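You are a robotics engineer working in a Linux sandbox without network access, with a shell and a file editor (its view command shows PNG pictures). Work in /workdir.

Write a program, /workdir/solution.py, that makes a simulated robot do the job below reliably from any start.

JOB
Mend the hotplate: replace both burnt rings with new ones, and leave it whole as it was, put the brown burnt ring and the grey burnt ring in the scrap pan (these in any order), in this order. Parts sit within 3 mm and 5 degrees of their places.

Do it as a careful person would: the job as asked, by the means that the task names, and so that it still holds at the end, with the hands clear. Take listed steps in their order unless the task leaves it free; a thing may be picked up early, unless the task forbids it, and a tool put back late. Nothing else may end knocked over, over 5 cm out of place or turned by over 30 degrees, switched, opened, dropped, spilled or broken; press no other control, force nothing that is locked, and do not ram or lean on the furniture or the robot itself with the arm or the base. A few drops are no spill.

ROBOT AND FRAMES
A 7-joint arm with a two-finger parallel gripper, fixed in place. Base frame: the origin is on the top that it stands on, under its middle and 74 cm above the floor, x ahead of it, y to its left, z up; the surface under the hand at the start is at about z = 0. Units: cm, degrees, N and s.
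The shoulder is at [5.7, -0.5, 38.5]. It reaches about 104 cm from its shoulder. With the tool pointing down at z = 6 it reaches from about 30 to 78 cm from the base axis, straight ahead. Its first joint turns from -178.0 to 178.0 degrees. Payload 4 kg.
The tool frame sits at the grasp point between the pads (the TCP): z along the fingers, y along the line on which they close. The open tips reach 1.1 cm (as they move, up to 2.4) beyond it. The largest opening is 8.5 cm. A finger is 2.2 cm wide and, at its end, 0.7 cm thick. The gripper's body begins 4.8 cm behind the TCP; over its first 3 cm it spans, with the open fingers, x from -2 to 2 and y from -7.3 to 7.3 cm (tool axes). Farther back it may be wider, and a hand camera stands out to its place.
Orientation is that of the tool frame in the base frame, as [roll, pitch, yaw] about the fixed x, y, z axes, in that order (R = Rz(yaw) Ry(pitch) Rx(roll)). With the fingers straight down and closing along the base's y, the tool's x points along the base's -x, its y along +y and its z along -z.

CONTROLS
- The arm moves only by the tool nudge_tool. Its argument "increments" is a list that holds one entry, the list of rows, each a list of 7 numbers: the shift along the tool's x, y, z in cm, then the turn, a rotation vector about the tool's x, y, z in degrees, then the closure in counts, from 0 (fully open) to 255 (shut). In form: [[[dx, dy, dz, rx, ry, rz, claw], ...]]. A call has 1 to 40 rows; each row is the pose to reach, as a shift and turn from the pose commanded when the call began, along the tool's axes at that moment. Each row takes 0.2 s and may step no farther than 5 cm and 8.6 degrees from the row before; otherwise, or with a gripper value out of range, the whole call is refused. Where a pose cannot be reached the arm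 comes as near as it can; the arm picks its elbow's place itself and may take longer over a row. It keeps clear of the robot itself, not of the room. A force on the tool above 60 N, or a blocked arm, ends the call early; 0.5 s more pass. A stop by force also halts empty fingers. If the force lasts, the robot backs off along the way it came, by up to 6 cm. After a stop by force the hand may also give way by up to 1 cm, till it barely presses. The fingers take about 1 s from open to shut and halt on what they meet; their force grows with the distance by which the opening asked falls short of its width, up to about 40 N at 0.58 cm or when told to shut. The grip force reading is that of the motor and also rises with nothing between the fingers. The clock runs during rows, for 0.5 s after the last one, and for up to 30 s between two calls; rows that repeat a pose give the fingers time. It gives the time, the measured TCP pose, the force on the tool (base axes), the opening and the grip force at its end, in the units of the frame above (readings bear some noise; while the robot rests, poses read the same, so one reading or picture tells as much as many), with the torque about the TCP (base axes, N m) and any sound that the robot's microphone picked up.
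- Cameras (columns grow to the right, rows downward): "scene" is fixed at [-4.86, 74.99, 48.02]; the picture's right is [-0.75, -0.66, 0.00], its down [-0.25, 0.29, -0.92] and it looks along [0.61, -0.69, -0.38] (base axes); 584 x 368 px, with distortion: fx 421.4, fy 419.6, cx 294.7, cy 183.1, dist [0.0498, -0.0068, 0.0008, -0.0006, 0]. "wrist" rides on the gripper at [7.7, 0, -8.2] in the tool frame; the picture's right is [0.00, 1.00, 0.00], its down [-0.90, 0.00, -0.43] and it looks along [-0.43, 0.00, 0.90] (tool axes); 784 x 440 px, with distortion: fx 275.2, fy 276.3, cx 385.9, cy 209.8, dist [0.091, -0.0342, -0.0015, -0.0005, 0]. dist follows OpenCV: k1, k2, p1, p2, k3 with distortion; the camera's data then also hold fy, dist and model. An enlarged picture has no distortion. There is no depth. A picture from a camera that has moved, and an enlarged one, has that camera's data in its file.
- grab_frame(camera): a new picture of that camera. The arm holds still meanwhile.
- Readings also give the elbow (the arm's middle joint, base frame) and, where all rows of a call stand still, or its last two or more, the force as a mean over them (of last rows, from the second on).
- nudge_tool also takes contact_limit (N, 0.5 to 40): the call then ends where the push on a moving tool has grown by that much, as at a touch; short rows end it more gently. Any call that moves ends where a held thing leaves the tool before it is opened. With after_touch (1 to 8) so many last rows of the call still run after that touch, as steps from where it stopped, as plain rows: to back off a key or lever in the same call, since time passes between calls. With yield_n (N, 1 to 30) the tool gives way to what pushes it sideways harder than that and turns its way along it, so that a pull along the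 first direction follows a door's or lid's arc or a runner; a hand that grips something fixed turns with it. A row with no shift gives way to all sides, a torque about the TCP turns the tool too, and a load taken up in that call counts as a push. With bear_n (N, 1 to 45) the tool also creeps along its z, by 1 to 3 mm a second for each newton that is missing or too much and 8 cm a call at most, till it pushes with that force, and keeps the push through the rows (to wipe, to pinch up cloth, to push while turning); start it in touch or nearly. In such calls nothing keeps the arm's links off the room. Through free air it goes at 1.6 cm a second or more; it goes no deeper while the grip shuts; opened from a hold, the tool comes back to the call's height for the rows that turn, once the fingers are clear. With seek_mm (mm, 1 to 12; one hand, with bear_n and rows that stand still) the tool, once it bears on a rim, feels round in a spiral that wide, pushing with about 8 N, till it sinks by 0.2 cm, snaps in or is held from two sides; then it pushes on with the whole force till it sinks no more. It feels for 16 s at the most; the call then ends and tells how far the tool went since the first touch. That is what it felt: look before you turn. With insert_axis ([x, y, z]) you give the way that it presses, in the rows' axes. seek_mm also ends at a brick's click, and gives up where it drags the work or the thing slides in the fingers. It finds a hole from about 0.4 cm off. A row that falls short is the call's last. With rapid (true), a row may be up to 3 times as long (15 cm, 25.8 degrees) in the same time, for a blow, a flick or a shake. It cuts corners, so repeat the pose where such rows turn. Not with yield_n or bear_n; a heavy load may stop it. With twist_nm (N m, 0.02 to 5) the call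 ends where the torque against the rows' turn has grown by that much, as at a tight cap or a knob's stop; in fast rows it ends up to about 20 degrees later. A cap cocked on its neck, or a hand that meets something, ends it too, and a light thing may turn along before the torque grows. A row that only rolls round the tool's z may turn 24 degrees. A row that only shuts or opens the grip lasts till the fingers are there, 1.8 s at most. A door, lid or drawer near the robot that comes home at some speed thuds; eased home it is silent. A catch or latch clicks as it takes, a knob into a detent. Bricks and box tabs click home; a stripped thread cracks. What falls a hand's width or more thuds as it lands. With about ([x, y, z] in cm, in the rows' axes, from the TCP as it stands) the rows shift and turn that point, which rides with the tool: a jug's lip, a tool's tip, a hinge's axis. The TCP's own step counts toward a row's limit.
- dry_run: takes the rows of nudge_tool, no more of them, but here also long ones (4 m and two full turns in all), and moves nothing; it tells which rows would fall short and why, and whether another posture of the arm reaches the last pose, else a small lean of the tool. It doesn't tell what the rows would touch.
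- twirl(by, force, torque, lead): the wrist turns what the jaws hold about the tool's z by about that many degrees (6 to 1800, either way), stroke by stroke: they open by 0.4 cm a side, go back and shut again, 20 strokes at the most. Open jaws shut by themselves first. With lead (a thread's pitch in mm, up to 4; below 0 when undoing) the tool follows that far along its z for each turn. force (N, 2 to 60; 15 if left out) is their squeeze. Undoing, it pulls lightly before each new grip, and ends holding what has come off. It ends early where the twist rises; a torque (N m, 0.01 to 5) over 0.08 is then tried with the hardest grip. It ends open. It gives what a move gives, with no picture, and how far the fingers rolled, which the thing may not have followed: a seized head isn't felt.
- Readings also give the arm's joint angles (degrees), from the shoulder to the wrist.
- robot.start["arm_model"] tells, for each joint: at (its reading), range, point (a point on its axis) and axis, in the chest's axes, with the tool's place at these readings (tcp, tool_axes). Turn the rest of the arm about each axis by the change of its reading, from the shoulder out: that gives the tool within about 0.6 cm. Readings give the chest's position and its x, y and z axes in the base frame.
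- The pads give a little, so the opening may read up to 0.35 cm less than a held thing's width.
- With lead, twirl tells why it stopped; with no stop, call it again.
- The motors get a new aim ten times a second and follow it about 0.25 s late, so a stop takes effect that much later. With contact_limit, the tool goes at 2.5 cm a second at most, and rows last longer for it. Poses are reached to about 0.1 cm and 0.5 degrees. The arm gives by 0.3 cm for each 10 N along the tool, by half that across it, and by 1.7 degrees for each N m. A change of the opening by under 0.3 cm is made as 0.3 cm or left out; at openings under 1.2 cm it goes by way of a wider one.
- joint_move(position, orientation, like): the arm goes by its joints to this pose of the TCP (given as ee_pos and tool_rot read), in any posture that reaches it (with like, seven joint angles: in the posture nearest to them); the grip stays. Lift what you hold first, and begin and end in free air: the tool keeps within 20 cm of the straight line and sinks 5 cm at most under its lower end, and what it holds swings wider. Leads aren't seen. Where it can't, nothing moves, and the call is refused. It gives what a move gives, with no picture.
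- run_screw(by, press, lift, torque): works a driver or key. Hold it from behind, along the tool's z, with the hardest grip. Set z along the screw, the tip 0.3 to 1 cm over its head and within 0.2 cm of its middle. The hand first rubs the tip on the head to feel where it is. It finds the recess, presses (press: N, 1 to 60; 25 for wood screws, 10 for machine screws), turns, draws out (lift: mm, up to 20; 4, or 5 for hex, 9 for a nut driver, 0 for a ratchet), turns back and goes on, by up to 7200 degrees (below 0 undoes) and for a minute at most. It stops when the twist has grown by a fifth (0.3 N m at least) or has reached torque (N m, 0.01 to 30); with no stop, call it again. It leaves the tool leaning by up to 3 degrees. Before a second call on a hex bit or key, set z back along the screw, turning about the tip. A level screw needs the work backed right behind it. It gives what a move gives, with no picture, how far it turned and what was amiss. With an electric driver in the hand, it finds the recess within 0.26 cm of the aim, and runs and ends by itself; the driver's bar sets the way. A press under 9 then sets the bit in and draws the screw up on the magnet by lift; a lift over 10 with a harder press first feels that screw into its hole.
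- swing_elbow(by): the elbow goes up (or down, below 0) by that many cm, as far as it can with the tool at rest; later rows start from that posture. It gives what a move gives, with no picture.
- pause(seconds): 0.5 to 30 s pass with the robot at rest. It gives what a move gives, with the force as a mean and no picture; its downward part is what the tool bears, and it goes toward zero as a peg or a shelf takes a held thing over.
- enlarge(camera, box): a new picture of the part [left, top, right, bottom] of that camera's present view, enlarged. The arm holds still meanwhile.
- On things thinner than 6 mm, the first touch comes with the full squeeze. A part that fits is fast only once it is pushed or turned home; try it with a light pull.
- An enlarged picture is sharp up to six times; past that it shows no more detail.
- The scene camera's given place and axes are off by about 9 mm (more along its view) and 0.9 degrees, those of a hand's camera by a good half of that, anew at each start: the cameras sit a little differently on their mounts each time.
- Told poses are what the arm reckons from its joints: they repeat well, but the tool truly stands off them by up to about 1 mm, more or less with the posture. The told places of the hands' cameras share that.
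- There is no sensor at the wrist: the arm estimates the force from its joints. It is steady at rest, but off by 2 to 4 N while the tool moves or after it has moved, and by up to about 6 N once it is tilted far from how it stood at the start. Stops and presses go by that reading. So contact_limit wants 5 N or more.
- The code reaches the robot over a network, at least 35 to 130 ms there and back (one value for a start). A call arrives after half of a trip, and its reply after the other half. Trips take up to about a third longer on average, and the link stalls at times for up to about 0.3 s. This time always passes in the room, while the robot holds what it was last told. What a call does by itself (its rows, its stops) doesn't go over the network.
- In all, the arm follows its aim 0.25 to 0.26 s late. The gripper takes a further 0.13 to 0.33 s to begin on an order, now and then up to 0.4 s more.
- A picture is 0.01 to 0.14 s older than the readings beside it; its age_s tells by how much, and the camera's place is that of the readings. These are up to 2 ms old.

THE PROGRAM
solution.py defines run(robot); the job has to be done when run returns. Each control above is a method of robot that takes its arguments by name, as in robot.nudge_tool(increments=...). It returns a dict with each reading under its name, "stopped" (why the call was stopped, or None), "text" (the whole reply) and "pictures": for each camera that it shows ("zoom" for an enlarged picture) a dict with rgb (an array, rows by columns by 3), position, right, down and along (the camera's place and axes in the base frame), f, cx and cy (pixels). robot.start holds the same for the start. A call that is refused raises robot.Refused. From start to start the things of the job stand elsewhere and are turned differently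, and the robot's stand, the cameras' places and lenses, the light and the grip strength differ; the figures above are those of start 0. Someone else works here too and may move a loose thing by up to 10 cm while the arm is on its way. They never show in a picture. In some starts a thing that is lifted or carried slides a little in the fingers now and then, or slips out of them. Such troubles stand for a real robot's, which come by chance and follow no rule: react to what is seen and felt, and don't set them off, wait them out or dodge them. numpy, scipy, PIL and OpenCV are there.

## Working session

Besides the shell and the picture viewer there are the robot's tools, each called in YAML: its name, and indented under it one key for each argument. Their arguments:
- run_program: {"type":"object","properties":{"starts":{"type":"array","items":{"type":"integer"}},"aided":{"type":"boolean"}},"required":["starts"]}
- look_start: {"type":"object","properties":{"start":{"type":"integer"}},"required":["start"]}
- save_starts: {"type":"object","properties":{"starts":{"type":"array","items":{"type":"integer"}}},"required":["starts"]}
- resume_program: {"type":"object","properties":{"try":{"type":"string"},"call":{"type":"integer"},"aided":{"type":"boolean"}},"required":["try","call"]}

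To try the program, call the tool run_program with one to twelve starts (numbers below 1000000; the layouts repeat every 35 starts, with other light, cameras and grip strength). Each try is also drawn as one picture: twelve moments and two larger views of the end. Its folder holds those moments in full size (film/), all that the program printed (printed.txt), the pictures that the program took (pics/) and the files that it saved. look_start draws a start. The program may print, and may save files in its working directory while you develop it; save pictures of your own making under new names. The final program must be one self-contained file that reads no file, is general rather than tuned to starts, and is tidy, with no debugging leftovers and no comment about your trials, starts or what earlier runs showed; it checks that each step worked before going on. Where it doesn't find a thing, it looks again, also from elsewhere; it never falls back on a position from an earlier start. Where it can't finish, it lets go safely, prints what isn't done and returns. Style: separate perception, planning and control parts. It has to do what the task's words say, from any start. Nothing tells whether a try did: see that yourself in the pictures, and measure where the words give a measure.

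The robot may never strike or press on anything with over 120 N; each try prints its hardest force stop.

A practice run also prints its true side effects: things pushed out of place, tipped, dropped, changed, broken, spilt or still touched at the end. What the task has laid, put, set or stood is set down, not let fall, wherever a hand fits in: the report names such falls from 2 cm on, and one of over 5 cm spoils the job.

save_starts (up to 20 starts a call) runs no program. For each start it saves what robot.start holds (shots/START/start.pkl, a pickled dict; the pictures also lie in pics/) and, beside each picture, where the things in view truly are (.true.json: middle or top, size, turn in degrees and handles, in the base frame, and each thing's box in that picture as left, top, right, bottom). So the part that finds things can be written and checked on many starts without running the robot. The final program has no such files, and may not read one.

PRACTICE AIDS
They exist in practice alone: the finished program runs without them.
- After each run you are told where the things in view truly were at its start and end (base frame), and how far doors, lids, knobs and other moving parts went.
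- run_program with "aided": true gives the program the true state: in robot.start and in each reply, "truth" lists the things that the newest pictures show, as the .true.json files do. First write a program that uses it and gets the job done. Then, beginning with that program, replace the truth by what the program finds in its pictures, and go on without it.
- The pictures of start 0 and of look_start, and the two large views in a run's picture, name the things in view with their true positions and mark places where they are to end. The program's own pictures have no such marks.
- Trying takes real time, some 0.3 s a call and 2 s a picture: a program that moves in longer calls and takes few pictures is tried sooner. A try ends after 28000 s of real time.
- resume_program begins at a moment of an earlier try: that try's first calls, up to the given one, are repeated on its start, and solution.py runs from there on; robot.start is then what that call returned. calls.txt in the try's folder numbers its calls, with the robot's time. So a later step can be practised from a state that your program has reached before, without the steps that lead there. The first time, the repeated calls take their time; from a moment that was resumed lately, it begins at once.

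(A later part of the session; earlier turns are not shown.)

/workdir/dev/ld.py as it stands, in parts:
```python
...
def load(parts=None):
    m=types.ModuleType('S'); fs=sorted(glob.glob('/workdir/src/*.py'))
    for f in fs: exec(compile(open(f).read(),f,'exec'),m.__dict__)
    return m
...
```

View /workdir/start0/pics/000_scene.png

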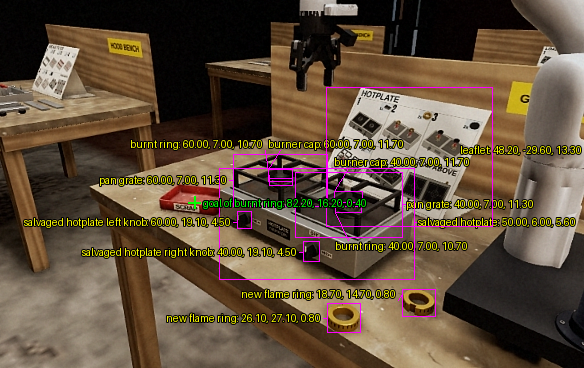

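```bash
cd /workdir; cat tab.py; python3 tab.py; python3 -c "
import json,glob
print(open(glob.glob('shots/0/pics/*scene*.true.json')[0]).read()[:2500])
import pickle
d=pickle.load(open('shots/0/start.pkl','rb')); print(d.keys()); print(d['arm_model'])"
```

```text
import json,pickle
for s in range(35):
    d=pickle.load(open(f'shots/{s}/start.pkl','rb'))
    th={}
    L=[]
    for c in('scene','wrist'):
        for t in json.load(open(f'shots/{s}/pics/000_{c}.true.json'))['things']:
            k=(t['name'],tuple(t.get('centre',t.get('top'))))
            th[k]=t
    print('---',s,d['ee_pos'],d['tool_rot'],d['chest position'],'cam',d['pictures']['scene']['position'])
    out=[]
    for k in sorted(th):
        t=th[k]
        if 'knob' in k[0] or k[0] in('burner cap',): continue
        out.append(f"{k[0]} {k[1]} y{t.get('yaw')} "+(str(t.get('size')) if k[0] not in ('burnt ring',) else ''))
    print('   '+' | '.join(out))
--- 0 [54.33, 1.47, 33.74] [-180.0, 0.1, 179.9] [0.03, 0.0, 38.48] cam [-4.86 74.99 48.02]
   burnt ring (40.0, 7.0, 10.7) y180.0  | burnt ring (60.0, 7.0, 10.7) y180.0  | leaflet (48.2, -29.6, 13.3) y171.0 [42.0, 19.3, 26.5] | new flame ring (18.7, 14.7, 0.8) y-177.0 [5.2, 5.2, 1.6] | new flame ring (26.1, 27.1, 0.8) y51.0 [5.2, 5.2, 1.6] | pan grate (40.0, 7.0, 11.3) y180.0 [16.0, 16.0, 5.5] | pan grate (60.0, 7.0, 11.3) y180.0 [16.0, 16.0, 5.5] | salvaged hotplate (50.0, 6.0, 5.6) y180.0 [40.0, 24.0, 11.1] | scrap (82.2, 16.2, 0.4) y-152.0 [15.4, 10.4]
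--- 1 [54.34, -0.95, 31.32] [-180.0, 0.0, 179.9] [-0.0, -0.0, 38.49] cam [-23.77  71.2   59.99]
   burnt ring (35.0, 12.0, 10.7) y180.0  | burnt ring (55.0, 12.0, 10.7) y180.0  | leaflet (44.8, -22.9, 13.3) y176.0 [42.0, 19.3, 26.5] | new flame ring (2.3, 23.8, 0.8) y-130.0 [5.2, 5.2, 1.6] | new flame ring (17.5, 21.9, 0.8) y-163.0 [5.2, 5.2, 1.6] | pan grate (35.0, 12.0, 11.3) y180.0 [16.0, 16.0, 5.5] | pan grate (55.0, 12.0, 11.3) y180.0 [16.0, 16.0, 5.5] | salvaged hotplate (45.0, 11.0, 5.6) y180.0 [40.0, 24.0, 11.1] | scrap (83.5, 23.4, 0.4) y176.0 [15.4, 10.4]
--- 2 [41.61, 16.05, 32.12] [180.0, 0.0, 180.0] [-0.01, 0.02, 38.47] cam [133.9  -28.61  56.34]
   burnt ring (33.2, -2.1, 10.7) y135.0  | burnt ring (47.4, -16.3, 10.7) y135.0  | new flame ring (22.3, 19.3, 0.8) y3.0 [5.2, 5.2, 1.6] | new flame ring (31.6, 23.2, 0.8) y121.0 [5.2, 5.2, 1.6] | pan grate (33.2, -2.1, 11.3) y135.0 [16.0, 16.0, 5.5] | pan grate (47.4, -16.3, 11.3) y135.0 [16.0, 16.0, 5.5] | salvaged hotplate (39.6, -9.9, 5.6) y135.0 [40.0, 24.0, 11.1] | scrap (74.6, -25.9, 0.4) y147.0 [15.4, 10.4]
--- 3 [21.89, 40.39, 34.9] [180.0, -0.1, 179.9] [0.01, -0.01, 38.47] cam [156.97  93.46  39.69]
   burnt ring (35.0, 17.0, 10.7) y180.0  | burnt ring (55.0, 17.0, 10.7) y180.0  | new flame ring (16.5, 28.7, 0.8) y61.0 [5.2, 5.2, 1.6] | new flame ring (44.0, 35.8, 0.8) y-88.0 [5.2, 5.2, 1.6] | pan grate (35.0, 17.0, 11.3) y180.0 [16.0, 16.0, 5.5] | pan grate (55.0, 17.0, 11.3) y180.0 [16.0, 16.0, 5.5] | salvaged hotplate (45.0, 16.0, 5.6) y180.0 [40.0, 24.0, 11.1] | scrap (82.8, 27.3, 0.4) y-144.0 [15.4, 10.4]
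--- 4 [44.85, 10.05, 35.48] [-180.0, 0.0, 179.9] [0.01, -0.0, 38.49] cam [110.8   60.74  51.7 ]
   burnt ring (35.0, 2.0, 10.7) y180.0  | burnt ring (55.0, 2.0, 10.7) y180.0  | new flame ring (14.9, 17.5, 0.8) y-24.0 [5.2, 5.2, 1.6] | new flame ring (33.4, 18.6, 0.8) y70.0 [5.2, 5.2, 1.6] | pan grate (35.0, 2.0, 11.3) y180.0 [16.0, 16.0, 5.5] | pan grate (55.0, 2.0, 11.3) y180.0 [16.0, 16.0, 5.5] | salvaged hotplate (45.0, 1.0, 5.6) y180.0 [40.0, 24.0, 11.1] | scrap (76.9, 4.3, 0.4) y-178.0 [15.4, 10.4]
--- 5 [45.91, -2.22, 39.02] [-180.0, 0.0, -180.0] [0.02, -0.01, 38.49] cam [120.25  75.49  45.52]
   burnt ring (40.0, 12.0, 10.7) y-180.0  | burnt ring (60.0, 12.0, 10.7) y-180.0  | leaflet (59.2, -14.3, 13.3) y-180.0 [42.0, 19.3, 26.5] | new flame ring (22.7, 23.6, 0.8) y173.0 [5.2, 5.2, 1.6] | new flame ring (37.2, 29.8, 0.8) y-130.0 [5.2, 5.2, 1.6] | pan grate (40.0, 12.0, 11.3) y-180.0 [16.0, 16.0, 5.5] | pan grate (60.0, 12.0, 11.3) y-180.0 [16.0, 16.0, 5.5] | salvaged hotplate (50.0, 11.0, 5.6) y-180.0 [40.0, 24.0, 11.1] | scrap (83.1, 23.7, 0.4) y-172.0 [15.4, 10.4]
--- 6 [46.9, 35.05, 34.59] [180.0, 0.0, 180.0] [0.01, -0.0, 38.48] cam [110.08  79.87  51.97]
   burnt ring (35.0, 17.0, 10.7) y180.0  | burnt ring (55.0, 17.0, 10.7) y180.0  | new flame ring (4.1, 28.5, 0.8) y-155.0 [5.2, 5.2, 1.6] | new flame ring (17.3, 28.1, 0.8) y51.0 [5.2, 5.2, 1.6] | pan grate (35.0, 17.0, 11.3) y180.0 [16.0, 16.0, 5.5] | pan grate (55.0, 17.0, 11.3) y180.0 [16.0, 16.0, 5.5] | salvaged hotplate (45.0, 16.0, 5.6) y180.0 [40.0, 24.0, 11.1] | scrap (78.8, 25.8, 0.4) y161.0 [15.4, 10.4]
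--- 7 [53.95, 6.25, 35.17] [-179.9, 0.0, 179.9] [-0.01, -0.02, 38.48] cam [128.26  65.29  38.63]
   burnt ring (40.0, 12.0, 10.7) y180.0  | burnt ring (60.0, 12.0, 10.7) y180.0  | leaflet (44.9, -18.9, 13.3) y-166.0 [42.0, 19.3, 26.5] | new flame ring (20.3, 26.3, 0.8) y75.0 [5.2, 5.2, 1.6] | new flame ring (33.9, 29.2, 0.8) y-15.0 [5.2, 5.2, 1.6] | pan grate (40.0, 12.0, 11.3) y180.0 [16.0, 16.0, 5.5] | pan grate (60.0, 12.0, 11.3) y180.0 [16.0, 16.0, 5.5] | salvaged hotplate (50.0, 11.0, 5.6) y180.0 [40.0, 24.0, 11.1] | scrap (81.7, 11.7, 0.4) y172.0 [15.4, 10.4] | scrap pan (81.7, 11.7, 1.5) y172.0 [16.0, 11.0, 3.0]
--- 8 [48.19, 25.17, 37.48] [180.0, 0.0, 179.9] [-0.0, -0.01, 38.47] cam [-45.82  81.32  61.76]
   burnt ring (40.0, 12.0, 10.7) y180.0  | burnt ring (60.0, 12.0, 10.7) y180.0  | new flame ring (18.0, 28.6, 0.8) y36.0 [5.2, 5.2, 1.6] | new flame ring (21.0, 19.7, 0.8) y-65.0 [5.2, 5.2, 1.6] | pan grate (40.0, 12.0, 11.3) y180.0 [16.0, 16.0, 5.5] | pan grate (60.0, 12.0, 11.3) y180.0 [16.0, 16.0, 5.5] | salvaged hotplate (50.0, 11.0, 5.6) y180.0 [40.0, 24.0, 11.1] | scrap (85.6, 22.9, 0.4) y171.0 [15.4, 10.4]
--- 9 [45.16, 8.54, 39.92] [-180.0, 0.0, -180.0] [-0.01, -0.01, 38.49] cam [-11.12  66.44  53.87]
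   burnt ring (40.0, 7.0, 10.7) y180.0  | burnt ring (60.0, 7.0, 10.7) y180.0  | new flame ring (21.9, 13.7, 0.8) y56.0 [5.2, 5.2, 1.6] | new flame ring (24.8, 22.7, 0.8) y-46.0 [5.2, 5.2, 1.6] | pan grate (40.0, 7.0, 11.3) y180.0 [16.0, 16.0, 5.5] | pan grate (60.0, 7.0, 11.3) y180.0 [16.0, 16.0, 5.5] | salvaged hotplate (50.0, 6.0, 5.6) y180.0 [40.0, 24.0, 11.1] | scrap (86.8, 14.9, 0.4) y175.0 [15.4, 10.4]
--- 10 [47.69, -10.92, 31.95] [-180.0, 0.1, -180.0] [0.01, 0.01, 38.47] cam [110.11  71.97  53.6 ]
   burnt ring (25.0, 17.0, 10.7) y180.0  | burnt ring (45.0, 17.0, 10.7) y180.0  | leaflet (39.9, -17.3, 13.3) y174.0 [42.0, 19.3, 26.5] | new flame ring (20.0, 32.7, 0.8) y-170.0 [5.2, 5.2, 1.6] | new flame ring (32.6, 33.5, 0.8) y-39.0 [5.2, 5.2, 1.6] | pan grate (25.0, 17.0, 11.3) y180.0 [16.0, 16.0, 5.5] | pan grate (45.0, 17.0, 11.3) y180.0 [16.0, 16.0, 5.5] | salvaged hotplate (35.0, 16.0, 5.6) y180.0 [40.0, 24.0, 11.1] | scrap (72.5, 22.6, 0.4) y-177.0 [15.4, 10.4]
--- 11 [45.17, 8.77, 40.95] [179.9, 0.1, 179.9] [0.01, 0.0, 38.49] cam [-28.38  60.57  49.38]
   burnt ring (30.0, 12.0, 10.7) y180.0  | burnt ring (50.0, 12.0, 10.7) y180.0  | leaflet (42.2, -17.7, 13.3) y177.0 [42.0, 19.3, 26.5] | new flame ring (10.7, 26.1, 0.8) y-101.0 [5.2, 5.2, 1.6] | new flame ring (32.1, 31.2, 0.8) y20.0 [5.2, 5.2, 1.6] | pan grate (30.0, 12.0, 11.3) y180.0 [16.0, 16.0, 5.5] | pan grate (50.0, 12.0, 11.3) y180.0 [16.0, 16.0, 5.5] | salvaged hotplate (40.0, 11.0, 5.6) y180.0 [40.0, 24.0, 11.1] | scrap (76.2, 21.6, 0.4) y-169.0 [15.4, 10.4]
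--- 12 [30.16, 40.54, 39.66] [179.9, 0.0, 179.9] [0.01, -0.0, 38.49] cam [124.51  69.    48.7 ]
   burnt ring (40.0, 12.0, 10.7) y180.0  | burnt ring (60.0, 12.0, 10.7) y180.0  | new flame ring (22.1, 25.4, 0.8) y-88.0 [5.2, 5.2, 1.6] | new flame ring (42.5, 29.2, 0.8) y-69.0 [5.2, 5.2, 1.6] | pan grate (40.0, 12.0, 11.3) y180.0 [16.0, 16.0, 5.5] | pan grate (60.0, 12.0, 11.3) y180.0 [16.0, 16.0, 5.5] | scrap (85.6, 15.7, 0.4) y163.0 [15.4, 10.4]
--- 13 [52.56, -13.86, 37.65] [-180.0, 0.0, -180.0] [-0.0, -0.01, 38.48] cam [203.96 -28.01 102.72]
   burnt ring (40.3, -16.3, 10.7) y135.0  | burnt ring (54.4, -30.4, 10.7) y135.0  | new flame ring (33.3, 10.0, 0.8) y-21.0 [5.2, 5.2, 1.6] | new flame ring (47.9, -1.1, 0.8) y-55.0 [5.2, 5.2, 1.6] | pan grate (40.3, -16.3, 11.3) y135.0 [16.0, 16.0, 5.5] | pan grate (54.4, -30.4, 11.3) y135.0 [16.0, 16.0, 5.5] | salvaged hotplate (46.7, -24.0, 5.6) y135.0 [40.0, 24.0, 11.1] | scrap (79.9, -41.1, 0.4) y143.0 [15.4, 10.4]
--- 14 [42.22, 18.19, 37.32] [180.0, 0.0, 180.0] [-0.0, -0.02, 38.48] cam [ 57.8  125.56  44.74]
   burnt ring (23.3, 33.2, 10.7) y-135.0  | burnt ring (37.5, 47.4, 10.7) y-135.0  | leaflet (57.0, 28.9, 13.3) y-142.0 [42.0, 19.3, 26.5] | new flame ring (-9.6, 23.2, 0.8) y-104.0 [5.2, 5.2, 1.6] | new flame ring (1.6, 30.2, 0.8) y170.0 [5.2, 5.2, 1.6] | pan grate (23.3, 33.2, 11.3) y-135.0 [16.0, 16.0, 5.5] | pan grate (37.5, 47.4, 11.3) y-135.0 [16.0, 16.0, 5.5] | salvaged hotplate (31.1, 39.6, 5.6) y-135.0 [40.0, 24.0, 11.1] | scrap (53.5, 64.1, 0.4) y-133.0 [15.4, 10.4]
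--- 15 [51.41, 9.29, 31.47] [-180.0, 0.1, 180.0] [-0.01, -0.0, 38.49] cam [101.23  78.51  54.72]
   burnt ring (30.0, 7.0, 10.7) y180.0  | burnt ring (50.0, 7.0, 10.7) y180.0  | new flame ring (14.0, 23.3, 0.8) y-32.0 [5.2, 5.2, 1.6] | new flame ring (30.2, 23.2, 0.8) y-48.0 [5.2, 5.2, 1.6] | pan grate (30.0, 7.0, 11.3) y180.0 [16.0, 16.0, 5.5] | pan grate (50.0, 7.0, 11.3) y180.0 [16.0, 16.0, 5.5] | salvaged hotplate (40.0, 6.0, 5.6) y180.0 [40.0, 24.0, 11.1] | scrap (75.9, 11.7, 0.4) y144.0 [15.4, 10.4] | scrap pan (75.9, 11.7, 1.5) y144.0 [16.0, 11.0, 3.0]
--- 16 [29.28, -32.59, 32.3] [179.9, -0.1, -179.9] [0.02, -0.0, 38.49] cam [-20.77 -72.53  47.4 ]
   burnt ring (40.0, -17.0, 10.7) y0.0  | burnt ring (60.0, -17.0, 10.7) y0.0  | new flame ring (67.9, -34.5, 0.8) y-66.0 [5.2, 5.2, 1.6] | new flame ring (94.8, -20.7, 0.8) y-13.0 [5.2, 5.2, 1.6] | pan grate (40.0, -17.0, 11.3) y0.0 [16.0, 16.0, 5.5] | pan grate (60.0, -17.0, 11.3) y0.0 [16.0, 16.0, 5.5] | salvaged hotplate (50.0, -16.0, 5.6) y0.0 [40.0, 24.0, 11.1] | scrap (18.5, -27.5, 0.4) y1.0 [15.4, 10.4] | scrap pan (18.5, -27.5, 1.5) y1.0 [16.0, 11.0, 3.0]
--- 17 [41.91, 18.93, 39.23] [-180.0, 0.0, -180.0] [-0.02, 0.0, 38.48] cam [200.25 -18.76  77.26]
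   burnt ring (33.2, -9.2, 10.7) y135.0  | burnt ring (47.4, -23.3, 10.7) y135.0  | new flame ring (27.8, 11.1, 0.8) y-135.0 [5.2, 5.2, 1.6] | new flame ring (45.1, 1.9, 0.8) y-64.0 [5.2, 5.2, 1.6] | pan grate (33.2, -9.2, 11.3) y135.0 [16.0, 16.0, 5.5] | pan grate (47.4, -23.3, 11.3) y135.0 [16.0, 16.0, 5.5] | scrap (68.9, -32.2, 0.4) y109.0 [15.4, 10.4]
--- 18 [29.52, 43.91, 35.66] [179.9, 0.1, 180.0] [-0.0, -0.01, 38.49] cam [-32.37  65.35  43.41]
   burnt ring (30.0, 12.0, 10.7) y180.0  | burnt ring (50.0, 12.0, 10.7) y180.0  | new flame ring (15.7, 28.8, 0.8) y136.0 [5.2, 5.2, 1.6] | new flame ring (33.7, 30.6, 0.8) y163.0 [5.2, 5.2, 1.6] | pan grate (30.0, 12.0, 11.3) y180.0 [16.0, 16.0, 5.5] | pan grate (50.0, 12.0, 11.3) y180.0 [16.0, 16.0, 5.5]
--- 19 [33.18, -43.07, 32.11] [180.0, 0.0, 180.0] [-0.0, 0.01, 38.49] cam [126.66 -66.42  35.73]
   burnt ring (40.0, -17.0, 10.7) y0.0  | burnt ring (60.0, -17.0, 10.7) y0.0  | new flame ring (68.0, -33.6, 0.8) y102.0 [5.2, 5.2, 1.6] | new flame ring (84.1, -25.9, 0.8) y103.0 [5.2, 5.2, 1.6] | pan grate (40.0, -17.0, 11.3) y0.0 [16.0, 16.0, 5.5] | pan grate (60.0, -17.0, 11.3) y0.0 [16.0, 16.0, 5.5] | salvaged hotplate (50.0, -16.0, 5.6) y0.0 [40.0, 24.0, 11.1] | scrap (13.1, -24.2, 0.4) y-25.0 [15.4, 10.4] | scrap pan (13.1, -24.2, 1.5) y-25.0 [16.0, 11.0, 3.0]
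--- 20 [43.61, -1.68, 40.33] [-180.0, 0.1, 179.9] [0.01, -0.01, 38.48] cam [ 88.7  -79.52  57.12]
   burnt ring (35.0, -12.0, 10.7) y0.0  | burnt ring (55.0, -12.0, 10.7) y0.0  | leaflet (43.8, 23.8, 13.3) y-10.0 [42.0, 19.3, 26.5] | new flame ring (71.8, -19.1, 0.8) y-136.0 [5.2, 5.2, 1.6] | new flame ring (72.6, -30.4, 0.8) y-7.0 [5.2, 5.2, 1.6] | pan grate (35.0, -12.0, 11.3) y0.0 [16.0, 16.0, 5.5] | pan grate (55.0, -12.0, 11.3) y0.0 [16.0, 16.0, 5.5] | salvaged hotplate (45.0, -11.0, 5.6) y0.0 [40.0, 24.0, 11.1] | scrap (10.4, -25.9, 0.4) y14.0 [15.4, 10.4]
--- 21 [49.25, -23.02, 33.05] [-180.0, 0.1, 179.9] [0.0, -0.0, 38.48] cam [152.9  130.61  71.51]
   burnt ring (40.0, 12.0, 10.7) y180.0  | burnt ring (60.0, 12.0, 10.7) y180.0  | leaflet (53.5, -18.1, 13.3) y-171.0 [42.0, 19.3, 26.5] | new flame ring (21.6, 26.1, 0.8) y76.0 [5.2, 5.2, 1.6] | new flame ring (41.0, 27.9, 0.8) y-6.0 [5.2, 5.2, 1.6] | pan grate (40.0, 12.0, 11.3) y180.0 [16.0, 16.0, 5.5] | pan grate (60.0, 12.0, 11.3) y180.0 [16.0, 16.0, 5.5] | salvaged hotplate (50.0, 11.0, 5.6) y180.0 [40.0, 24.0, 11.1] | scrap (80.5, 18.6, 0.4) y175.0 [15.4, 10.4]
--- 22 [31.9, 40.26, 35.63] [180.0, 0.0, -180.0] [-0.0, 0.0, 38.48] cam [182.78 105.06  87.74]
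   burnt ring (40.0, 17.0, 10.7) y180.0  | burnt ring (60.0, 17.0, 10.7) y180.0  | new flame ring (22.7, 33.1, 0.8) y-177.0 [5.2, 5.2, 1.6] | new flame ring (39.1, 33.1, 0.8) y123.0 [5.2, 5.2, 1.6] | pan grate (40.0, 17.0, 11.3) y180.0 [16.0, 16.0, 5.5] | pan grate (60.0, 17.0, 11.3) y180.0 [16.0, 16.0, 5.5] | salvaged hotplate (50.0, 16.0, 5.6) y180.0 [40.0, 24.0, 11.1] | scrap (80.4, 17.7, 0.4) y-171.0 [15.4, 10.4]
--- 23 [51.25, -17.97, 37.83] [180.0, 0.0, 179.9] [0.01, -0.01, 38.48] cam [116.16  77.01  54.78]
   burnt ring (40.0, 17.0, 10.7) y180.0  | burnt ring (60.0, 17.0, 10.7) y180.0  | leaflet (46.2, -14.4, 13.3) y-169.0 [42.0, 19.3, 26.5] | new flame ring (15.4, 31.6, 0.8) y13.0 [5.2, 5.2, 1.6] | new flame ring (17.7, 21.0, 0.8) y-99.0 [5.2, 5.2, 1.6] | pan grate (40.0, 17.0, 11.3) y180.0 [16.0, 16.0, 5.5] | pan grate (60.0, 17.0, 11.3) y180.0 [16.0, 16.0, 5.5] | scrap (85.3, 26.1, 0.4) y149.0 [15.4, 10.4]
--- 24 [43.27, -25.46, 40.97] [179.9, 0.1, 180.0] [0.0, -0.02, 38.5] cam [44.16 71.31 51.21]
   burnt ring (40.3, -2.1, 10.7) y135.0  | burnt ring (54.4, -16.3, 10.7) y135.0  | leaflet (34.3, -34.6, 13.3) y128.0 [42.0, 19.3, 26.5] | new flame ring (33.8, 12.6, 0.8) y-60.0 [5.2, 5.2, 1.6] | new flame ring (41.4, 21.1, 0.8) y74.0 [5.2, 5.2, 1.6] | pan grate (40.3, -2.1, 11.3) y135.0 [16.0, 16.0, 5.5] | pan grate (54.4, -16.3, 11.3) y135.0 [16.0, 16.0, 5.5] | salvaged hotplate (46.7, -9.9, 5.6) y135.0 [40.0, 24.0, 11.1] | scrap (77.9, -22.4, 0.4) y153.0 [15.4, 10.4]
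--- 25 [48.22, -12.75, 39.31] [179.9, -0.1, 179.9] [-0.01, 0.01, 38.49] cam [-26.02  60.65  43.01]
   burnt ring (35.0, 17.0, 10.7) y180.0  | burnt ring (55.0, 17.0, 10.7) y180.0  | leaflet (53.4, -21.9, 13.3) y-175.0 [42.0, 19.3, 26.5] | new flame ring (16.1, 28.3, 0.8) y-26.0 [5.2, 5.2, 1.6] | new flame ring (36.9, 34.5, 0.8) y-27.0 [5.2, 5.2, 1.6] | pan grate (35.0, 17.0, 11.3) y180.0 [16.0, 16.0, 5.5] | pan grate (55.0, 17.0, 11.3) y180.0 [16.0, 16.0, 5.5] | scrap (80.1, 24.6, 0.4) y154.0 [15.4, 10.4]
--- 26 [50.66, 9.04, 30.7] [180.0, 0.0, 180.0] [-0.01, 0.0, 38.49] cam [-10.51  62.95  52.55]
   burnt ring (40.0, 2.0, 10.7) y180.0  | burnt ring (60.0, 2.0, 10.7) y180.0  | leaflet (49.1, -29.0, 13.3) y179.0 [42.0, 19.3, 26.5] | new flame ring (18.3, 10.5, 0.8) y-88.0 [5.2, 5.2, 1.6] | new flame ring (24.6, 18.8, 0.8) y-49.0 [5.2, 5.2, 1.6] | pan grate (40.0, 2.0, 11.3) y180.0 [16.0, 16.0, 5.5] | pan grate (60.0, 2.0, 11.3) y180.0 [16.0, 16.0, 5.5] | salvaged hotplate (50.0, 1.0, 5.6) y180.0 [40.0, 24.0, 11.1] | scrap (85.3, 10.6, 0.4) y167.0 [15.4, 10.4]
--- 27 [43.34, 17.74, 37.83] [-179.9, 0.0, 179.9] [-0.0, 0.02, 38.48] cam [122.93  74.37  55.11]
   burnt ring (35.0, 22.0, 10.7) y180.0  | burnt ring (55.0, 22.0, 10.7) y180.0  | leaflet (54.0, -4.6, 13.3) y176.0 [42.0, 19.3, 26.5] | new flame ring (16.6, 30.0, 0.8) y89.0 [5.2, 5.2, 1.6] | new flame ring (33.9, 40.7, 0.8) y93.0 [5.2, 5.2, 1.6] | pan grate (35.0, 22.0, 11.3) y180.0 [16.0, 16.0, 5.5] | pan grate (55.0, 22.0, 11.3) y180.0 [16.0, 16.0, 5.5] | salvaged hotplate (45.0, 21.0, 5.6) y180.0 [40.0, 24.0, 11.1] | scrap (81.6, 31.1, 0.4) y151.0 [15.4, 10.4]
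--- 28 [52.13, -20.08, 35.12] [-180.0, 0.0, -180.0] [-0.01, 0.01, 38.49] cam [163.49 -37.84  70.07]
   burnt ring (40.3, -2.1, 10.7) y135.0  | burnt ring (54.4, -16.3, 10.7) y135.0  | leaflet (29.9, -28.4, 13.3) y137.0 [42.0, 19.3, 26.5] | new flame ring (28.4, 24.7, 0.8) y-46.0 [5.2, 5.2, 1.6] | new flame ring (48.2, 13.7, 0.8) y-23.0 [5.2, 5.2, 1.6] | pan grate (40.3, -2.1, 11.3) y135.0 [16.0, 16.0, 5.5] | pan grate (54.4, -16.3, 11.3) y135.0 [16.0, 16.0, 5.5] | salvaged hotplate (46.7, -9.9, 5.6) y135.0 [40.0, 24.0, 11.1] | scrap (77.0, -24.0, 0.4) y131.0 [15.4, 10.4] | scrap pan (77.0, -24.0, 1.5) y131.0 [16.0, 11.0, 3.0]
--- 29 [50.18, 12.28, 35.74] [-180.0, -0.1, -180.0] [0.01, 0.01, 38.48] cam [111.62  86.71  34.92]
   burnt ring (40.0, 12.0, 10.7) y-180.0  | burnt ring (60.0, 12.0, 10.7) y-180.0  | leaflet (47.4, -19.8, 13.3) y-165.0 [42.0, 19.3, 26.5] | new flame ring (16.6, 22.0, 0.8) y-126.0 [5.2, 5.2, 1.6] | new flame ring (46.7, 29.6, 0.8) y-9.0 [5.2, 5.2, 1.6] | pan grate (40.0, 12.0, 11.3) y-180.0 [16.0, 16.0, 5.5] | pan grate (60.0, 12.0, 11.3) y-180.0 [16.0, 16.0, 5.5] | salvaged hotplate (50.0, 11.0, 5.6) y-180.0 [40.0, 24.0, 11.1] | scrap (86.7, 14.8, 0.4) y179.0 [15.4, 10.4]
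--- 30 [43.94, 31.98, 40.35] [179.9, 0.1, 179.9] [-0.0, 0.01, 38.46] cam [-67.89 127.18  45.99]
   burnt ring (35.0, 12.0, 10.7) y180.0  | burnt ring (55.0, 12.0, 10.7) y180.0  | new flame ring (15.8, 24.3, 0.8) y89.0 [5.2, 5.2, 1.6] | new flame ring (18.0, 16.4, 0.8) y99.0 [5.2, 5.2, 1.6] | pan grate (35.0, 12.0, 11.3) y180.0 [16.0, 16.0, 5.5] | pan grate (55.0, 12.0, 11.3) y180.0 [16.0, 16.0, 5.5] | salvaged hotplate (45.0, 11.0, 5.6) y180.0 [40.0, 24.0, 11.1] | scrap (77.3, 22.8, 0.4) y-159.0 [15.4, 10.4]
--- 31 [45.0, 9.55, 40.9] [-180.0, 0.0, 179.8] [-0.0, -0.01, 38.47] cam [166.66 -51.2   43.03]
   burnt ring (54.4, -9.2, 10.7) y135.0  | new flame ring (31.7, 27.4, 0.8) y-175.0 [5.2, 5.2, 1.6] | new flame ring (37.5, 35.0, 0.8) y-134.0 [5.2, 5.2, 1.6] | pan grate (40.3, 4.9, 11.3) y135.0 [16.0, 16.0, 5.5] | pan grate (54.4, -9.2, 11.3) y135.0 [16.0, 16.0, 5.5] | salvaged hotplate (46.7, -2.8, 5.6) y135.0 [40.0, 24.0, 11.1] | scrap (72.2, -27.5, 0.4) y116.0 [15.4, 10.4]
--- 32 [28.63, 37.82, 32.03] [180.0, 0.0, -180.0] [0.01, -0.01, 38.49] cam [104.01  87.06  57.45]
   burnt ring (35.0, 22.0, 10.7) y180.0  | burnt ring (55.0, 22.0, 10.7) y180.0  | new flame ring (-1.8, 38.1, 0.8) y125.0 [5.2, 5.2, 1.6] | new flame ring (10.6, 34.0, 0.8) y-126.0 [5.2, 5.2, 1.6] | pan grate (35.0, 22.0, 11.3) y180.0 [16.0, 16.0, 5.5] | pan grate (55.0, 22.0, 11.3) y180.0 [16.0, 16.0, 5.5] | salvaged hotplate (45.0, 21.0, 5.6) y180.0 [40.0, 24.0, 11.1] | scrap (78.7, 25.2, 0.4) y167.0 [15.4, 10.4]
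--- 33 [41.09, 33.66, 30.76] [-180.0, 0.1, 180.0] [-0.01, -0.01, 38.48] cam [-29.1   64.59  37.62]
   burnt ring (40.0, 17.0, 10.7) y-180.0  | burnt ring (60.0, 17.0, 10.7) y-180.0  | new flame ring (15.7, 29.3, 0.8) y67.0 [5.2, 5.2, 1.6] | new flame ring (41.9, 35.8, 0.8) y-26.0 [5.2, 5.2, 1.6] | pan grate (40.0, 17.0, 11.3) y-180.0 [16.0, 16.0, 5.5] | pan grate (60.0, 17.0, 11.3) y-180.0 [16.0, 16.0, 5.5] | salvaged hotplate (50.0, 16.0, 5.6) y-180.0 [40.0, 24.0, 11.1] | scrap (86.6, 17.5, 0.4) y-175.0 [15.4, 10.4]
--- 34 [56.82, -1.4, 32.11] [179.9, 0.0, -179.9] [0.01, -0.0, 38.47] cam [-3.68 84.72 52.84]
   burnt ring (40.0, 12.0, 10.7) y-180.0  | burnt ring (60.0, 12.0, 10.7) y-180.0  | leaflet (40.8, -13.4, 13.3) y177.0 [42.0, 19.3, 26.5] | new flame ring (16.8, 28.0, 0.8) y-41.0 [5.2, 5.2, 1.6] | new flame ring (29.7, 28.8, 0.8) y59.0 [5.2, 5.2, 1.6] | pan grate (40.0, 12.0, 11.3) y-180.0 [16.0, 16.0, 5.5] | pan grate (60.0, 12.0, 11.3) y-180.0 [16.0, 16.0, 5.5] | salvaged hotplate (50.0, 11.0, 5.6) y-180.0 [40.0, 24.0, 11.1] | scrap (81.1, 15.1, 0.4) y-157.0 [15.4, 10.4] | scrap pan (81.1, 15.1, 1.5) y-157.0 [16.0, 11.0, 3.0]
{"time_s": 0.0, "things": [{"name": "new flame ring", "centre": [26.1, 27.1, 0.8], "size": [5.2, 5.2, 1.6], "yaw": 51.0, "tilt": 0, "foot_top_z": [0.0, 1.6], "box": [327, 303, 360, 332]}, {"name": "burner cap", "centre": [60.0, 7.0, 11.7], "size": [5.8, 5.8, 1.5], "yaw": 180.0, "tilt": 0, "foot_top_z": [10.9, 12.4], "box": [268, 169, 292, 181]}, {"name": "pan grate", "centre": [60.0, 7.0, 11.3], "size": [16.0, 16.0, 5.5], "yaw": 180.0, "tilt": 0, "foot_top_z": [8.5, 14.0], "box": [233, 154, 327, 206]}, {"name": "new flame ring", "centre": [18.7, 14.7, 0.8], "size": [5.2, 5.2, 1.6], "yaw": -177.0, "tilt": 0, "foot_top_z": [0.0, 1.6], "box": [402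, 289, 435, 316]}, {"name": "burner cap", "centre": [40.0, 7.0, 11.7], "size": [5.8, 5.8, 1.5], "yaw": 180.0, "tilt": 0, "foot_top_z": [10.9, 12.4], "box": [334, 191, 362, 206]}, {"name": "pan grate", "centre": [40.0, 7.0, 11.3], "size": [16.0, 16.0, 5.5], "yaw": 180.0, "tilt": 0, "foot_top_z": [8.5, 14.0], "box": [295, 172, 402, 237]}, {"name": "burnt ring", "centre": [60.0, 7.0, 10.7], "size": [5.2, 5.2, 1.6], "yaw": 180.0, "tilt": 0, "foot_top_z": [9.9, 11.5], "box": [269, 178, 292, 185]}, {"name": "burnt ring", "centre": [40.0, 7.0, 10.7], "size": [5.2, 5.2, 1.6], "yaw": 180.0, "tilt": 0, "foot_top_z": [9.9, 11.5], "box": [335, 202, 361, 212]}, {"name": "scrap", "top": [82.2, 16.2, 0.4], "size": [15.4, 10.4], "yaw": -152.0}, {"name": "salvaged hotplate", "centre": [50.0, 6.0, 5.6], "size": [40.0, 24.0, 11.1], "yaw": 180.0, "tilt": 0, "foot_top_z": [0.0, 11.1], "box": [219, 168, 414, 279]}, {"name": "salvaged hotplate left knob", "centre": [60.0, 19.1, 4.5], "handles": [[60.0, 20.0, 4.5]], "moves": "turns", "axis": [0.0, -1.0, 0.0], "pivot": [60.0, 18.0, 4.5], "now": -0.0, "shut_open": [0.0, 90.0], "box": [237, 211, 251, 228]}, {"name": "salvaged hotplate right knob", "centre": [40.0, 19.1, 4.5], "handles": [[40.0, 20.0, 4.5]], "moves": "turns", "axis": [0.0, -1.0, 0.0], "pivot": [40.0, 18.0, 4.5], "now": 0.0, "shut_open": [0.0, 90.0], "box": [303, 241, 319, 261]}, {"name": "leaflet", "centre": [48.2, -29.6, 13.3], "size": [42.0, 19.3, 26.5], "yaw": 171.0, "tilt": 0, "foot_top_z": [0.0, 26.5], "box": [326, 87, 492, 226]}]}
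dict_keys(['stopped', 'text', 'clock', 'ee_pos', 'tool_rot', 'ft_force', 'moment', 'width', 'finger_force', 'joint angles', 'elbow', 'chest position', 'chest axes', 'pictures', 'arm_model'])
{'at': [-32.37, 40.7, -62.51, 82.86, 36.23, 78.13, 148.27], 'range': [[-175.0, 175.0], [-126.0, 126.0], [-175.0, 175.0], [2.0, 145.0], [-175.0, 175.0], [-117.0, 117.0], [-175.0, 175.0]], 'point': [[6.0, 0.0, -12.83], [5.71, -0.45, 0.0], [16.96, -8.34, 15.95], [28.34, -15.21, 32.27], [45.5, -4.01, 28.38], [54.31, 1.45, 26.21], [54.32, 1.47, 9.47]], 'axis': [[0.0, 0.0, 1.0], [0.5354, 0.8446, 0.0], [-0.5507, 0.3492, -0.7581], [-0.3209, 0.7499, 0.5785], [-0.833, -0.5141, 0.2044], [-0.5252, 0.851, -0.0001], [-0.0012, -0.0006, 1.0]], 'slides': [False, False, False, False, False, False, False], 'tcp': [54.34, 1.48, -4.74], 'tool_axes': [[-1.0, 0.0009, -0.0012], [0.0009, 1.0, 0.0006], [0.0012, 0.0006, -1.0]]}
```

```bash
cd /workdir/dev; cat t5.py; python3 - <<'E'
import pickle,numpy as np
for n in ('k0','z0'):
    d=pickle.load(open(f'../runs/007_start0/{n}.pkl','rb'))['pic']
    print({k:v for k,v in d.items() if k!='rgb'},d['rgb'].shape)
print(pickle.load(open('mounts.pkl','rb')))
E
cat ../runs/005_start0/calls.txt | head -30; cat mont.py
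```

```text
from ld import *
np.set_printoptions(suppress=True,linewidth=150)
M=pickle.load(open('mounts.pkl','rb'))[0]
def V(r,n,w=8.5):
    v=oldview(f'../runs/{r}_start0/{n}.pkl',w); v.mount=M; return v
def orth(v,O,U,W,ur,vr,s,grid):
    us=np.arange(*ur,1/s); vs=np.arange(*vr,1/s); uu,vv=np.meshgrid(us,vs)
    P=np.array(O)+uu[...,None]*np.array(U)+vv[...,None]*np.array(W)
    q=v.project(P).astype(np.float32); im=cv2.remap(v.rgb,q,None,cv2.INTER_CUBIC).clip(0,255)[...,::-1]
    im=np.ascontiguousarray((255*(im/255)**.65).astype(np.uint8)); ov=im.copy()
    for u in np.arange(ur[0],ur[1],grid):
        x=int(round((u-ur[0])*s)); cv2.line(ov,(x,0),(x,9999),(0,255,0),1); cv2.putText(im,'%g'%u,(x+1,10),0,.35,(0,255,255))
    for u in np.arange(vr[0],vr[1],grid):
        y=int(round((u-vr[0])*s)); cv2.line(ov,(0,y),(9999,y),(0,255,0),1); cv2.putText(im,'%g'%u,(1,y-1),0,.35,(0,255,255))
    return cv2.addWeighted(im,.82,ov,.18,0)
B=S.pose([40,7,0],90)
for n in('d0z','d1z','d2z'):
    f=S.fit_shape([V('005',n)],S.burner_shape(),B,[.3,.3,0,0,0,0],.3); print(n,S.untwist(S.inverse(B)@f.pose).round(3),f.support)
f=S.fit_shape([V('005',n) for n in('d0z','d1z','d2z')],S.burner_shape(),B,[.3,.3,.3,0,0,0],.3); print(S.untwist(S.inverse(B)@f.pose).round(3),f.support)
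for r,n,sh,P in(('005','c0z',S.ring_shape(),S.pose([40,7,9.9],90)),('004','r1z',S.ring_shape(),S.pose([26.1,27.1,0],-39)),('005','b0z',S.cap_shape(),S.pose([40,7,10.9],90))):
    for play in([.3,.3,0,0,0,5],[.3,.3,.5,0,0,5],[.3,.3,.5,5,5,5]):
        f=S.fit_shape([V(r,n)],sh,P,play,.3); print(n,S.untwist(S.inverse(P)@f.pose).round(3),f.support)
h=S.heading(-39.)
ims=[orth(V('004','r1z'),[26.1,27.1,1.6],np.cross(S.Z,h),h,(-3.5,3.5),(-3.5,3.5),76,.5),
orth(V('005','d0z'),[40,7,9.9],S.X,-S.Y,(-3.5,3.5),(-3.5,3.5),76,.5),
orth(V('005','b0z'),[40,7,12.4],S.X,-S.Y,(-3.5,3.5),(-3.5,3.5),76,.5),
orth(V('007','o1'),[50,7,0],S.X,-S.Y,(-70,70),(-50,50),3.8,10),
orth(V('007','k2'),[82.2,16.2,3],S.heading(28.),-S.heading(118.),(-10,10),(-10,10),26.6,1)]
d=pickle.load(open('../shots/0/start.pkl','rb')); ims.append(orth(S.View(d['pictures']['scene']),[50,-45,0],-S.X,-S.Z,(-70,70),(-70,20),3.8,10))
mont(ims,3,532)
{'position': array([50.13, 14.77, 40.07]), 'right': array([ 1.    , -0.0026, -0.0032]), 'down': array([-0.001 , -0.9024,  0.4309]), 'along': array([-0.0041, -0.4309, -0.9024]), 'f': 275.2, 'cx': 385.9, 'cy': 209.8, 'fy': 276.3, 'dist': array([ 0.091 , -0.0342, -0.0015, -0.0005,  0.    ]), 'model': 'radial', 'age_s': 0.034} (440, 784, 3)
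{'position': array([50.13, 14.75, 40.07]), 'right': array([ 1.    , -0.0028, -0.0031]), 'down': array([-0.0012, -0.9024,  0.4308]), 'along': array([-0.004 , -0.4308, -0.9024]), 'f': 507.1, 'cx': 384.5, 'cy': 369.5, 'age_s': 0.037} (443, 784, 3)
{0: array([[ 0.99997351,  0.00514456,  0.00514958, -0.31511404],
       [-0.00511091,  0.99996563, -0.0065278 ,  0.04638664],
       [-0.00518299,  0.00650131,  0.99996543, -0.59812595],
       [ 0.        ,  0.        ,  0.        ,  1.        ]]), 13: array([[ 0.99998305, -0.00258318,  0.00521726, -0.24349643],
       [ 0.00259106,  0.99999551, -0.00150401,  0.13902586],
       [-0.00521335,  0.0015175 ,  0.99998526, -1.19056777],
       [ 0.        ,  0.        ,  0.        ,  1.        ]]), 18: array([[ 0.99996031,  0.00785841, -0.00419925, -0.24459508],
       [-0.0078472 ,  0.99996562,  0.00267781,  0.18036241],
       [ 0.00422015, -0.00264475,  0.9999876 ,  0.03612102],
       [ 0.        ,  0.        ,  0.        ,  1.        ]])}
1 1.9 s nudge_tool
2 1.9 s grab_frame
3 3.1 s nudge_tool
4 3.2 s grab_frame
5 4.5 s nudge_tool
6 6.1 s nudge_tool
7 6.1 s grab_frame
8 6.2 s enlarge
9 8.2 s nudge_tool
10 8.2 s grab_frame
11 8.3 s grab_frame
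12 8.4 s enlarge
13 10.8 s nudge_tool
14 10.8 s grab_frame
15 11.8 s nudge_tool
16 13.3 s nudge_tool
17 14.4 s nudge_tool
18 15.6 s nudge_tool
19 15.6 s grab_frame
20 15.7 s grab_frame
21 15.7 s enlarge
22 17.6 s nudge_tool
23 17.7 s grab_frame
24 17.8 s enlarge
25 21.9 s nudge_tool
26 24.0 s nudge_tool
27 24.0 s grab_frame
28 26.2 s nudge_tool
29 26.2 s grab_frame
30 26.3 s grab_frame
import sys
from PIL import Image, ImageDraw
out,cols,w=sys.argv[1],int(sys.argv[2]),int(sys.argv[3]); fs=sys.argv[4:]
ims=[Image.open(f).convert('RGB') for f in fs]
ims=[i.resize((w,int(i.height*w/i.width)),Image.LANCZOS) for i in ims]
h=max(i.height for i in ims)
M=Image.new('RGB',(w*cols,h*((len(ims)+cols-1)//cols)))
for k,(i,f) in enumerate(zip(ims,fs)):
    ImageDraw.Draw(i).text((3,3),'/'.join(f.split('/')[-2:]),fill=(0,255,0))
    M.paste(i,(w*(k%cols),h*(k//cols)))
M.save(out)
```

```bash
cd /workdir; python3 dev/mont.py pics/m1.png 3 520 runs/007_start0/o0.png runs/007_start0/o1.png runs/007_start0/k0.png runs/007_start13/o1.png runs/007_start13/z0.png runs/007_start18/k3.png runs/005_start0/b2z.png runs/005_start0/c2z.png runs/005_start0/a3.png; ls runs/005_start0
```

```text
a0.pkl
a0.png
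a1.pkl
a1.png
a2.pkl
a2.png
a2s.pkl
a2s.png
a3.pkl
a3.png
a3s.pkl
a3s.png
a4.pkl
a4.png
a4s.pkl
a4s.png
b0.pkl
b0.png
b0z.pkl
b0z.png
b1.pkl
b1.png
b2.pkl
b2.png
b2s.pkl
b2s.png
c0.pkl
c0.png
c0z.pkl
c0z.png
c1.pkl
c1.png
c2.pkl
c2.png
c2s.pkl
c2s.png
calls.txt
d0.pkl
d0.png
d0z.pkl
d0z.png
d1.pkl
d1.png
d1z.pkl
d1z.png
d2.pkl
d2.png
d2z.pkl
d2z.png
film
film.png
pics
printed.txt
solution.pyTraceback (most recent call last):
  File "/workdir/dev/mont.py", line 4, in <module>
    ims=[Image.open(f).convert('RGB') for f in fs]
         ~~~~~~~~~~^^^
    fp = builtins.open(filename, "rb")
FileNotFoundError: [Errno 2] No such file or directory: 'runs/005_start0/b2z.png'
```

```bash
cd /workdir; python3 dev/mont.py pics/m1.png 3 520 runs/007_start0/o0.png runs/007_start0/o1.png runs/007_start0/k0.png runs/007_start13/o1.png runs/007_start13/z0.png runs/007_start18/k3.png runs/005_start0/b2.png runs/005_start0/c2.png runs/005_start0/a3.png; cat runs/005_start0/printed.txt | cut -c1-220 | head -40
```

```text
 t 1.9 p [39.93, 6.97, 26.0] [-179.9, -0.1, 134.8] F [-1.7, -0.4, 1.3] M [0.1, -0.28, 0.32] w 5.52 0.0 q [-28.1, 25.9, -52.9, 116.0, 26.5, 51.0, 95.4] stop None None
 t 3.1 p [39.97, 7.04, 16.96] [-179.9, -0.3, 134.9] F [0.4, 1.0, 1.6] M [0.16, -0.04, 0.15] w 5.52 0.1 q [-18.1, 35.5, -41.0, 122.3, 39.5, 36.4, 84.0] stop None None
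 t 4.5 p [39.9, 6.97, 15.11] [-179.9, -0.2, 134.9] F [-2.2, 1.0, 1.5] M [-0.11, -0.41, 0.11] w 5.52 0.0 q [-15.8, 37.4, -37.9, 123.4, 42.6, 33.2, 81.4] stop None None
grip t 6.1 p [39.96, 7.0, 15.13] [-179.9, -0.2, 135.0] F [-1.2, 0.8, 1.5] M [-0.1, -0.33, 0.28] w 3.16 39.5 q [-15.8, 37.4, -37.9, 123.3, 42.6, 33.2, 81.4] stop None None
lift t 8.2 p [39.97, 7.02, 23.08] [-179.9, -0.2, 134.9] F [-2.4, 0.4, -5.5] M [0.15, -0.27, -0.01] w 3.16 39.8 q [-24.9, 28.9, -49.5, 118.4, 30.4, 46.3, 92.1] stop None None
    pan grate [60.0, 7.0, 11.3] 180.0 0
    pan grate [40.0, 7.0, 19.2] 180.0 0
 t 10.8 p [60.0, 7.01, 22.99] [179.9, -0.1, 90.1] F [-2.2, 0.5, -5.0] M [-0.05, -0.4, 0.19] w 3.16 39.7 q [-10.0, 45.2, -31.7, 79.6, 24.8, 62.1, 64.4] stop None None
    pan grate [60.0, 7.0, 11.3] 180.0 0
    pan grate [60.0, 7.0, 19.1] 135.0 0
 t 11.8 p [60.0, 7.03, 16.97] [179.9, -0.1, 90.1] F [-1.0, -0.2, -4.4] M [0.11, -0.03, 0.24] w 3.16 39.5 q [-8.9, 49.7, -29.3, 82.9, 27.2, 54.4, 62.4] stop None None
 t 13.3 p [60.02, 7.05, 16.36] [-180.0, -0.1, 90.2] F [-2.0, 2.0, -2.3] M [-0.14, -0.23, 0.2] w 3.16 39.4 q [-8.8, 50.3, -29.1, 83.1, 27.5, 53.7, 62.3] stop stopped in row 5: the force on the tool changed by as much as w
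 t 14.4 p [60.03, 7.05, 16.37] [179.9, -0.1, 90.2] F [-2.1, 2.7, 0.1] M [-0.2, -0.21, 0.23] w 5.52 0.1 q [-8.8, 50.3, -29.1, 83.1, 27.5, 53.7, 62.3] stop None None
    pan grate [60.0, 7.0, 11.3] 180.0 0
    pan grate [60.0, 7.0, 12.2] 135.0 0
 t 17.6 p [39.88, 7.02, 21.97] [179.9, -0.1, 90.2] F [-1.4, -0.4, 0.1] M [0.13, -0.13, 0.14] w 8.52 0.0 q [-14.6, 25.5, -34.3, 120.0, 21.8, 40.5, 56.2] stop None None
 t 21.9 p [39.94, 6.97, 13.48] [180.0, -0.1, 89.7] F [-1.2, 2.0, 0.2] M [-0.2, -0.16, 0.17] w 8.52 0.1 q [-5.5, 36.0, -23.1, 124.5, 32.4, 25.3, 46.4] stop None None
grip cap t 24.0 p [39.94, 6.96, 13.5] [180.0, -0.1, 89.7] F [-1.4, 1.8, 0.8] M [-0.21, -0.2, 0.15] w 5.8 39.6 q [-5.6, 35.9, -23.1, 124.5, 32.4, 25.3, 46.4] stop None None
 t 26.2 p [39.92, 7.03, 21.99] [180.0, -0.1, 89.7] F [-2.7, 0.7, -1.6] M [-0.09, -0.35, 0.14] w 5.8 39.8 q [-14.5, 25.5, -34.2, 119.8, 21.7, 40.7, 55.9] stop None None
    burner cap [60.0, 7.0, 11.7] 180.0 0
    burner cap [39.9, 7.1, 20.2] 180.0 0
 t 31.7 p [52.01, 24.47, 2.61] [180.0, -0.1, 89.7] F [-1.3, 0.7, -0.9] M [0.01, -0.18, 0.22] w 5.8 39.6 q [15.2, 61.2, -21.4, 89.9, 33.4, 35.4, 35.6] stop stopped in row 5: the force on the tool changed by as much as was
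    burner cap [60.0, 7.0, 11.7] 180.0 0
    burner cap [52.0, 24.5, 0.8] 180.0 0
 t 40.0 p [40.06, 7.03, 12.25] [-179.9, 0.1, 89.8] F [-1.8, 0.2, 2.1] M [-0.13, -0.29, 0.1] w 8.52 0.1 q [-4.1, 37.7, -21.4, 124.6, 34.3, 23.5, 44.6] stop None None
grip ring t 42.2 p [40.03, 7.03, 12.23] [-179.9, 0.1, 89.8] F [-1.2, 0.7, 1.6] M [-0.18, -0.22, 0.1] w 5.2 39.8 q [-4.0, 37.8, -21.3, 124.6, 34.3, 23.5, 44.6] stop None None
 t 45.5 p [40.02, 7.05, 22.03] [-179.9, 0.1, 89.8] F [-1.2, 0.4, -0.7] M [0.01, -0.08, 0.05] w 5.2 39.2 q [-14.4, 25.7, -34.4, 119.5, 22.0, 41.2, 55.5] stop None None
    burnt ring [60.0, 7.0, 10.7] 180.0 0
    burnt ring [40.0, 7.0, 20.5] 180.0 0
 t 51.5 p [44.11, 24.45, 2.31] [-179.9, 0.1, 89.8] F [-2.0, -0.1, 2.5] M [0.12, -0.27, 0.02] w 5.2 39.5 q [20.9, 56.8, -17.6, 104.3, 37.0, 24.9, 24.6] stop stopped in row 5: the force on the tool changed by as much as wa
    burnt ring [60.0, 7.0, 10.7] 180.0 0
    burnt ring [44.1, 24.4, 0.8] 180.0 0
```

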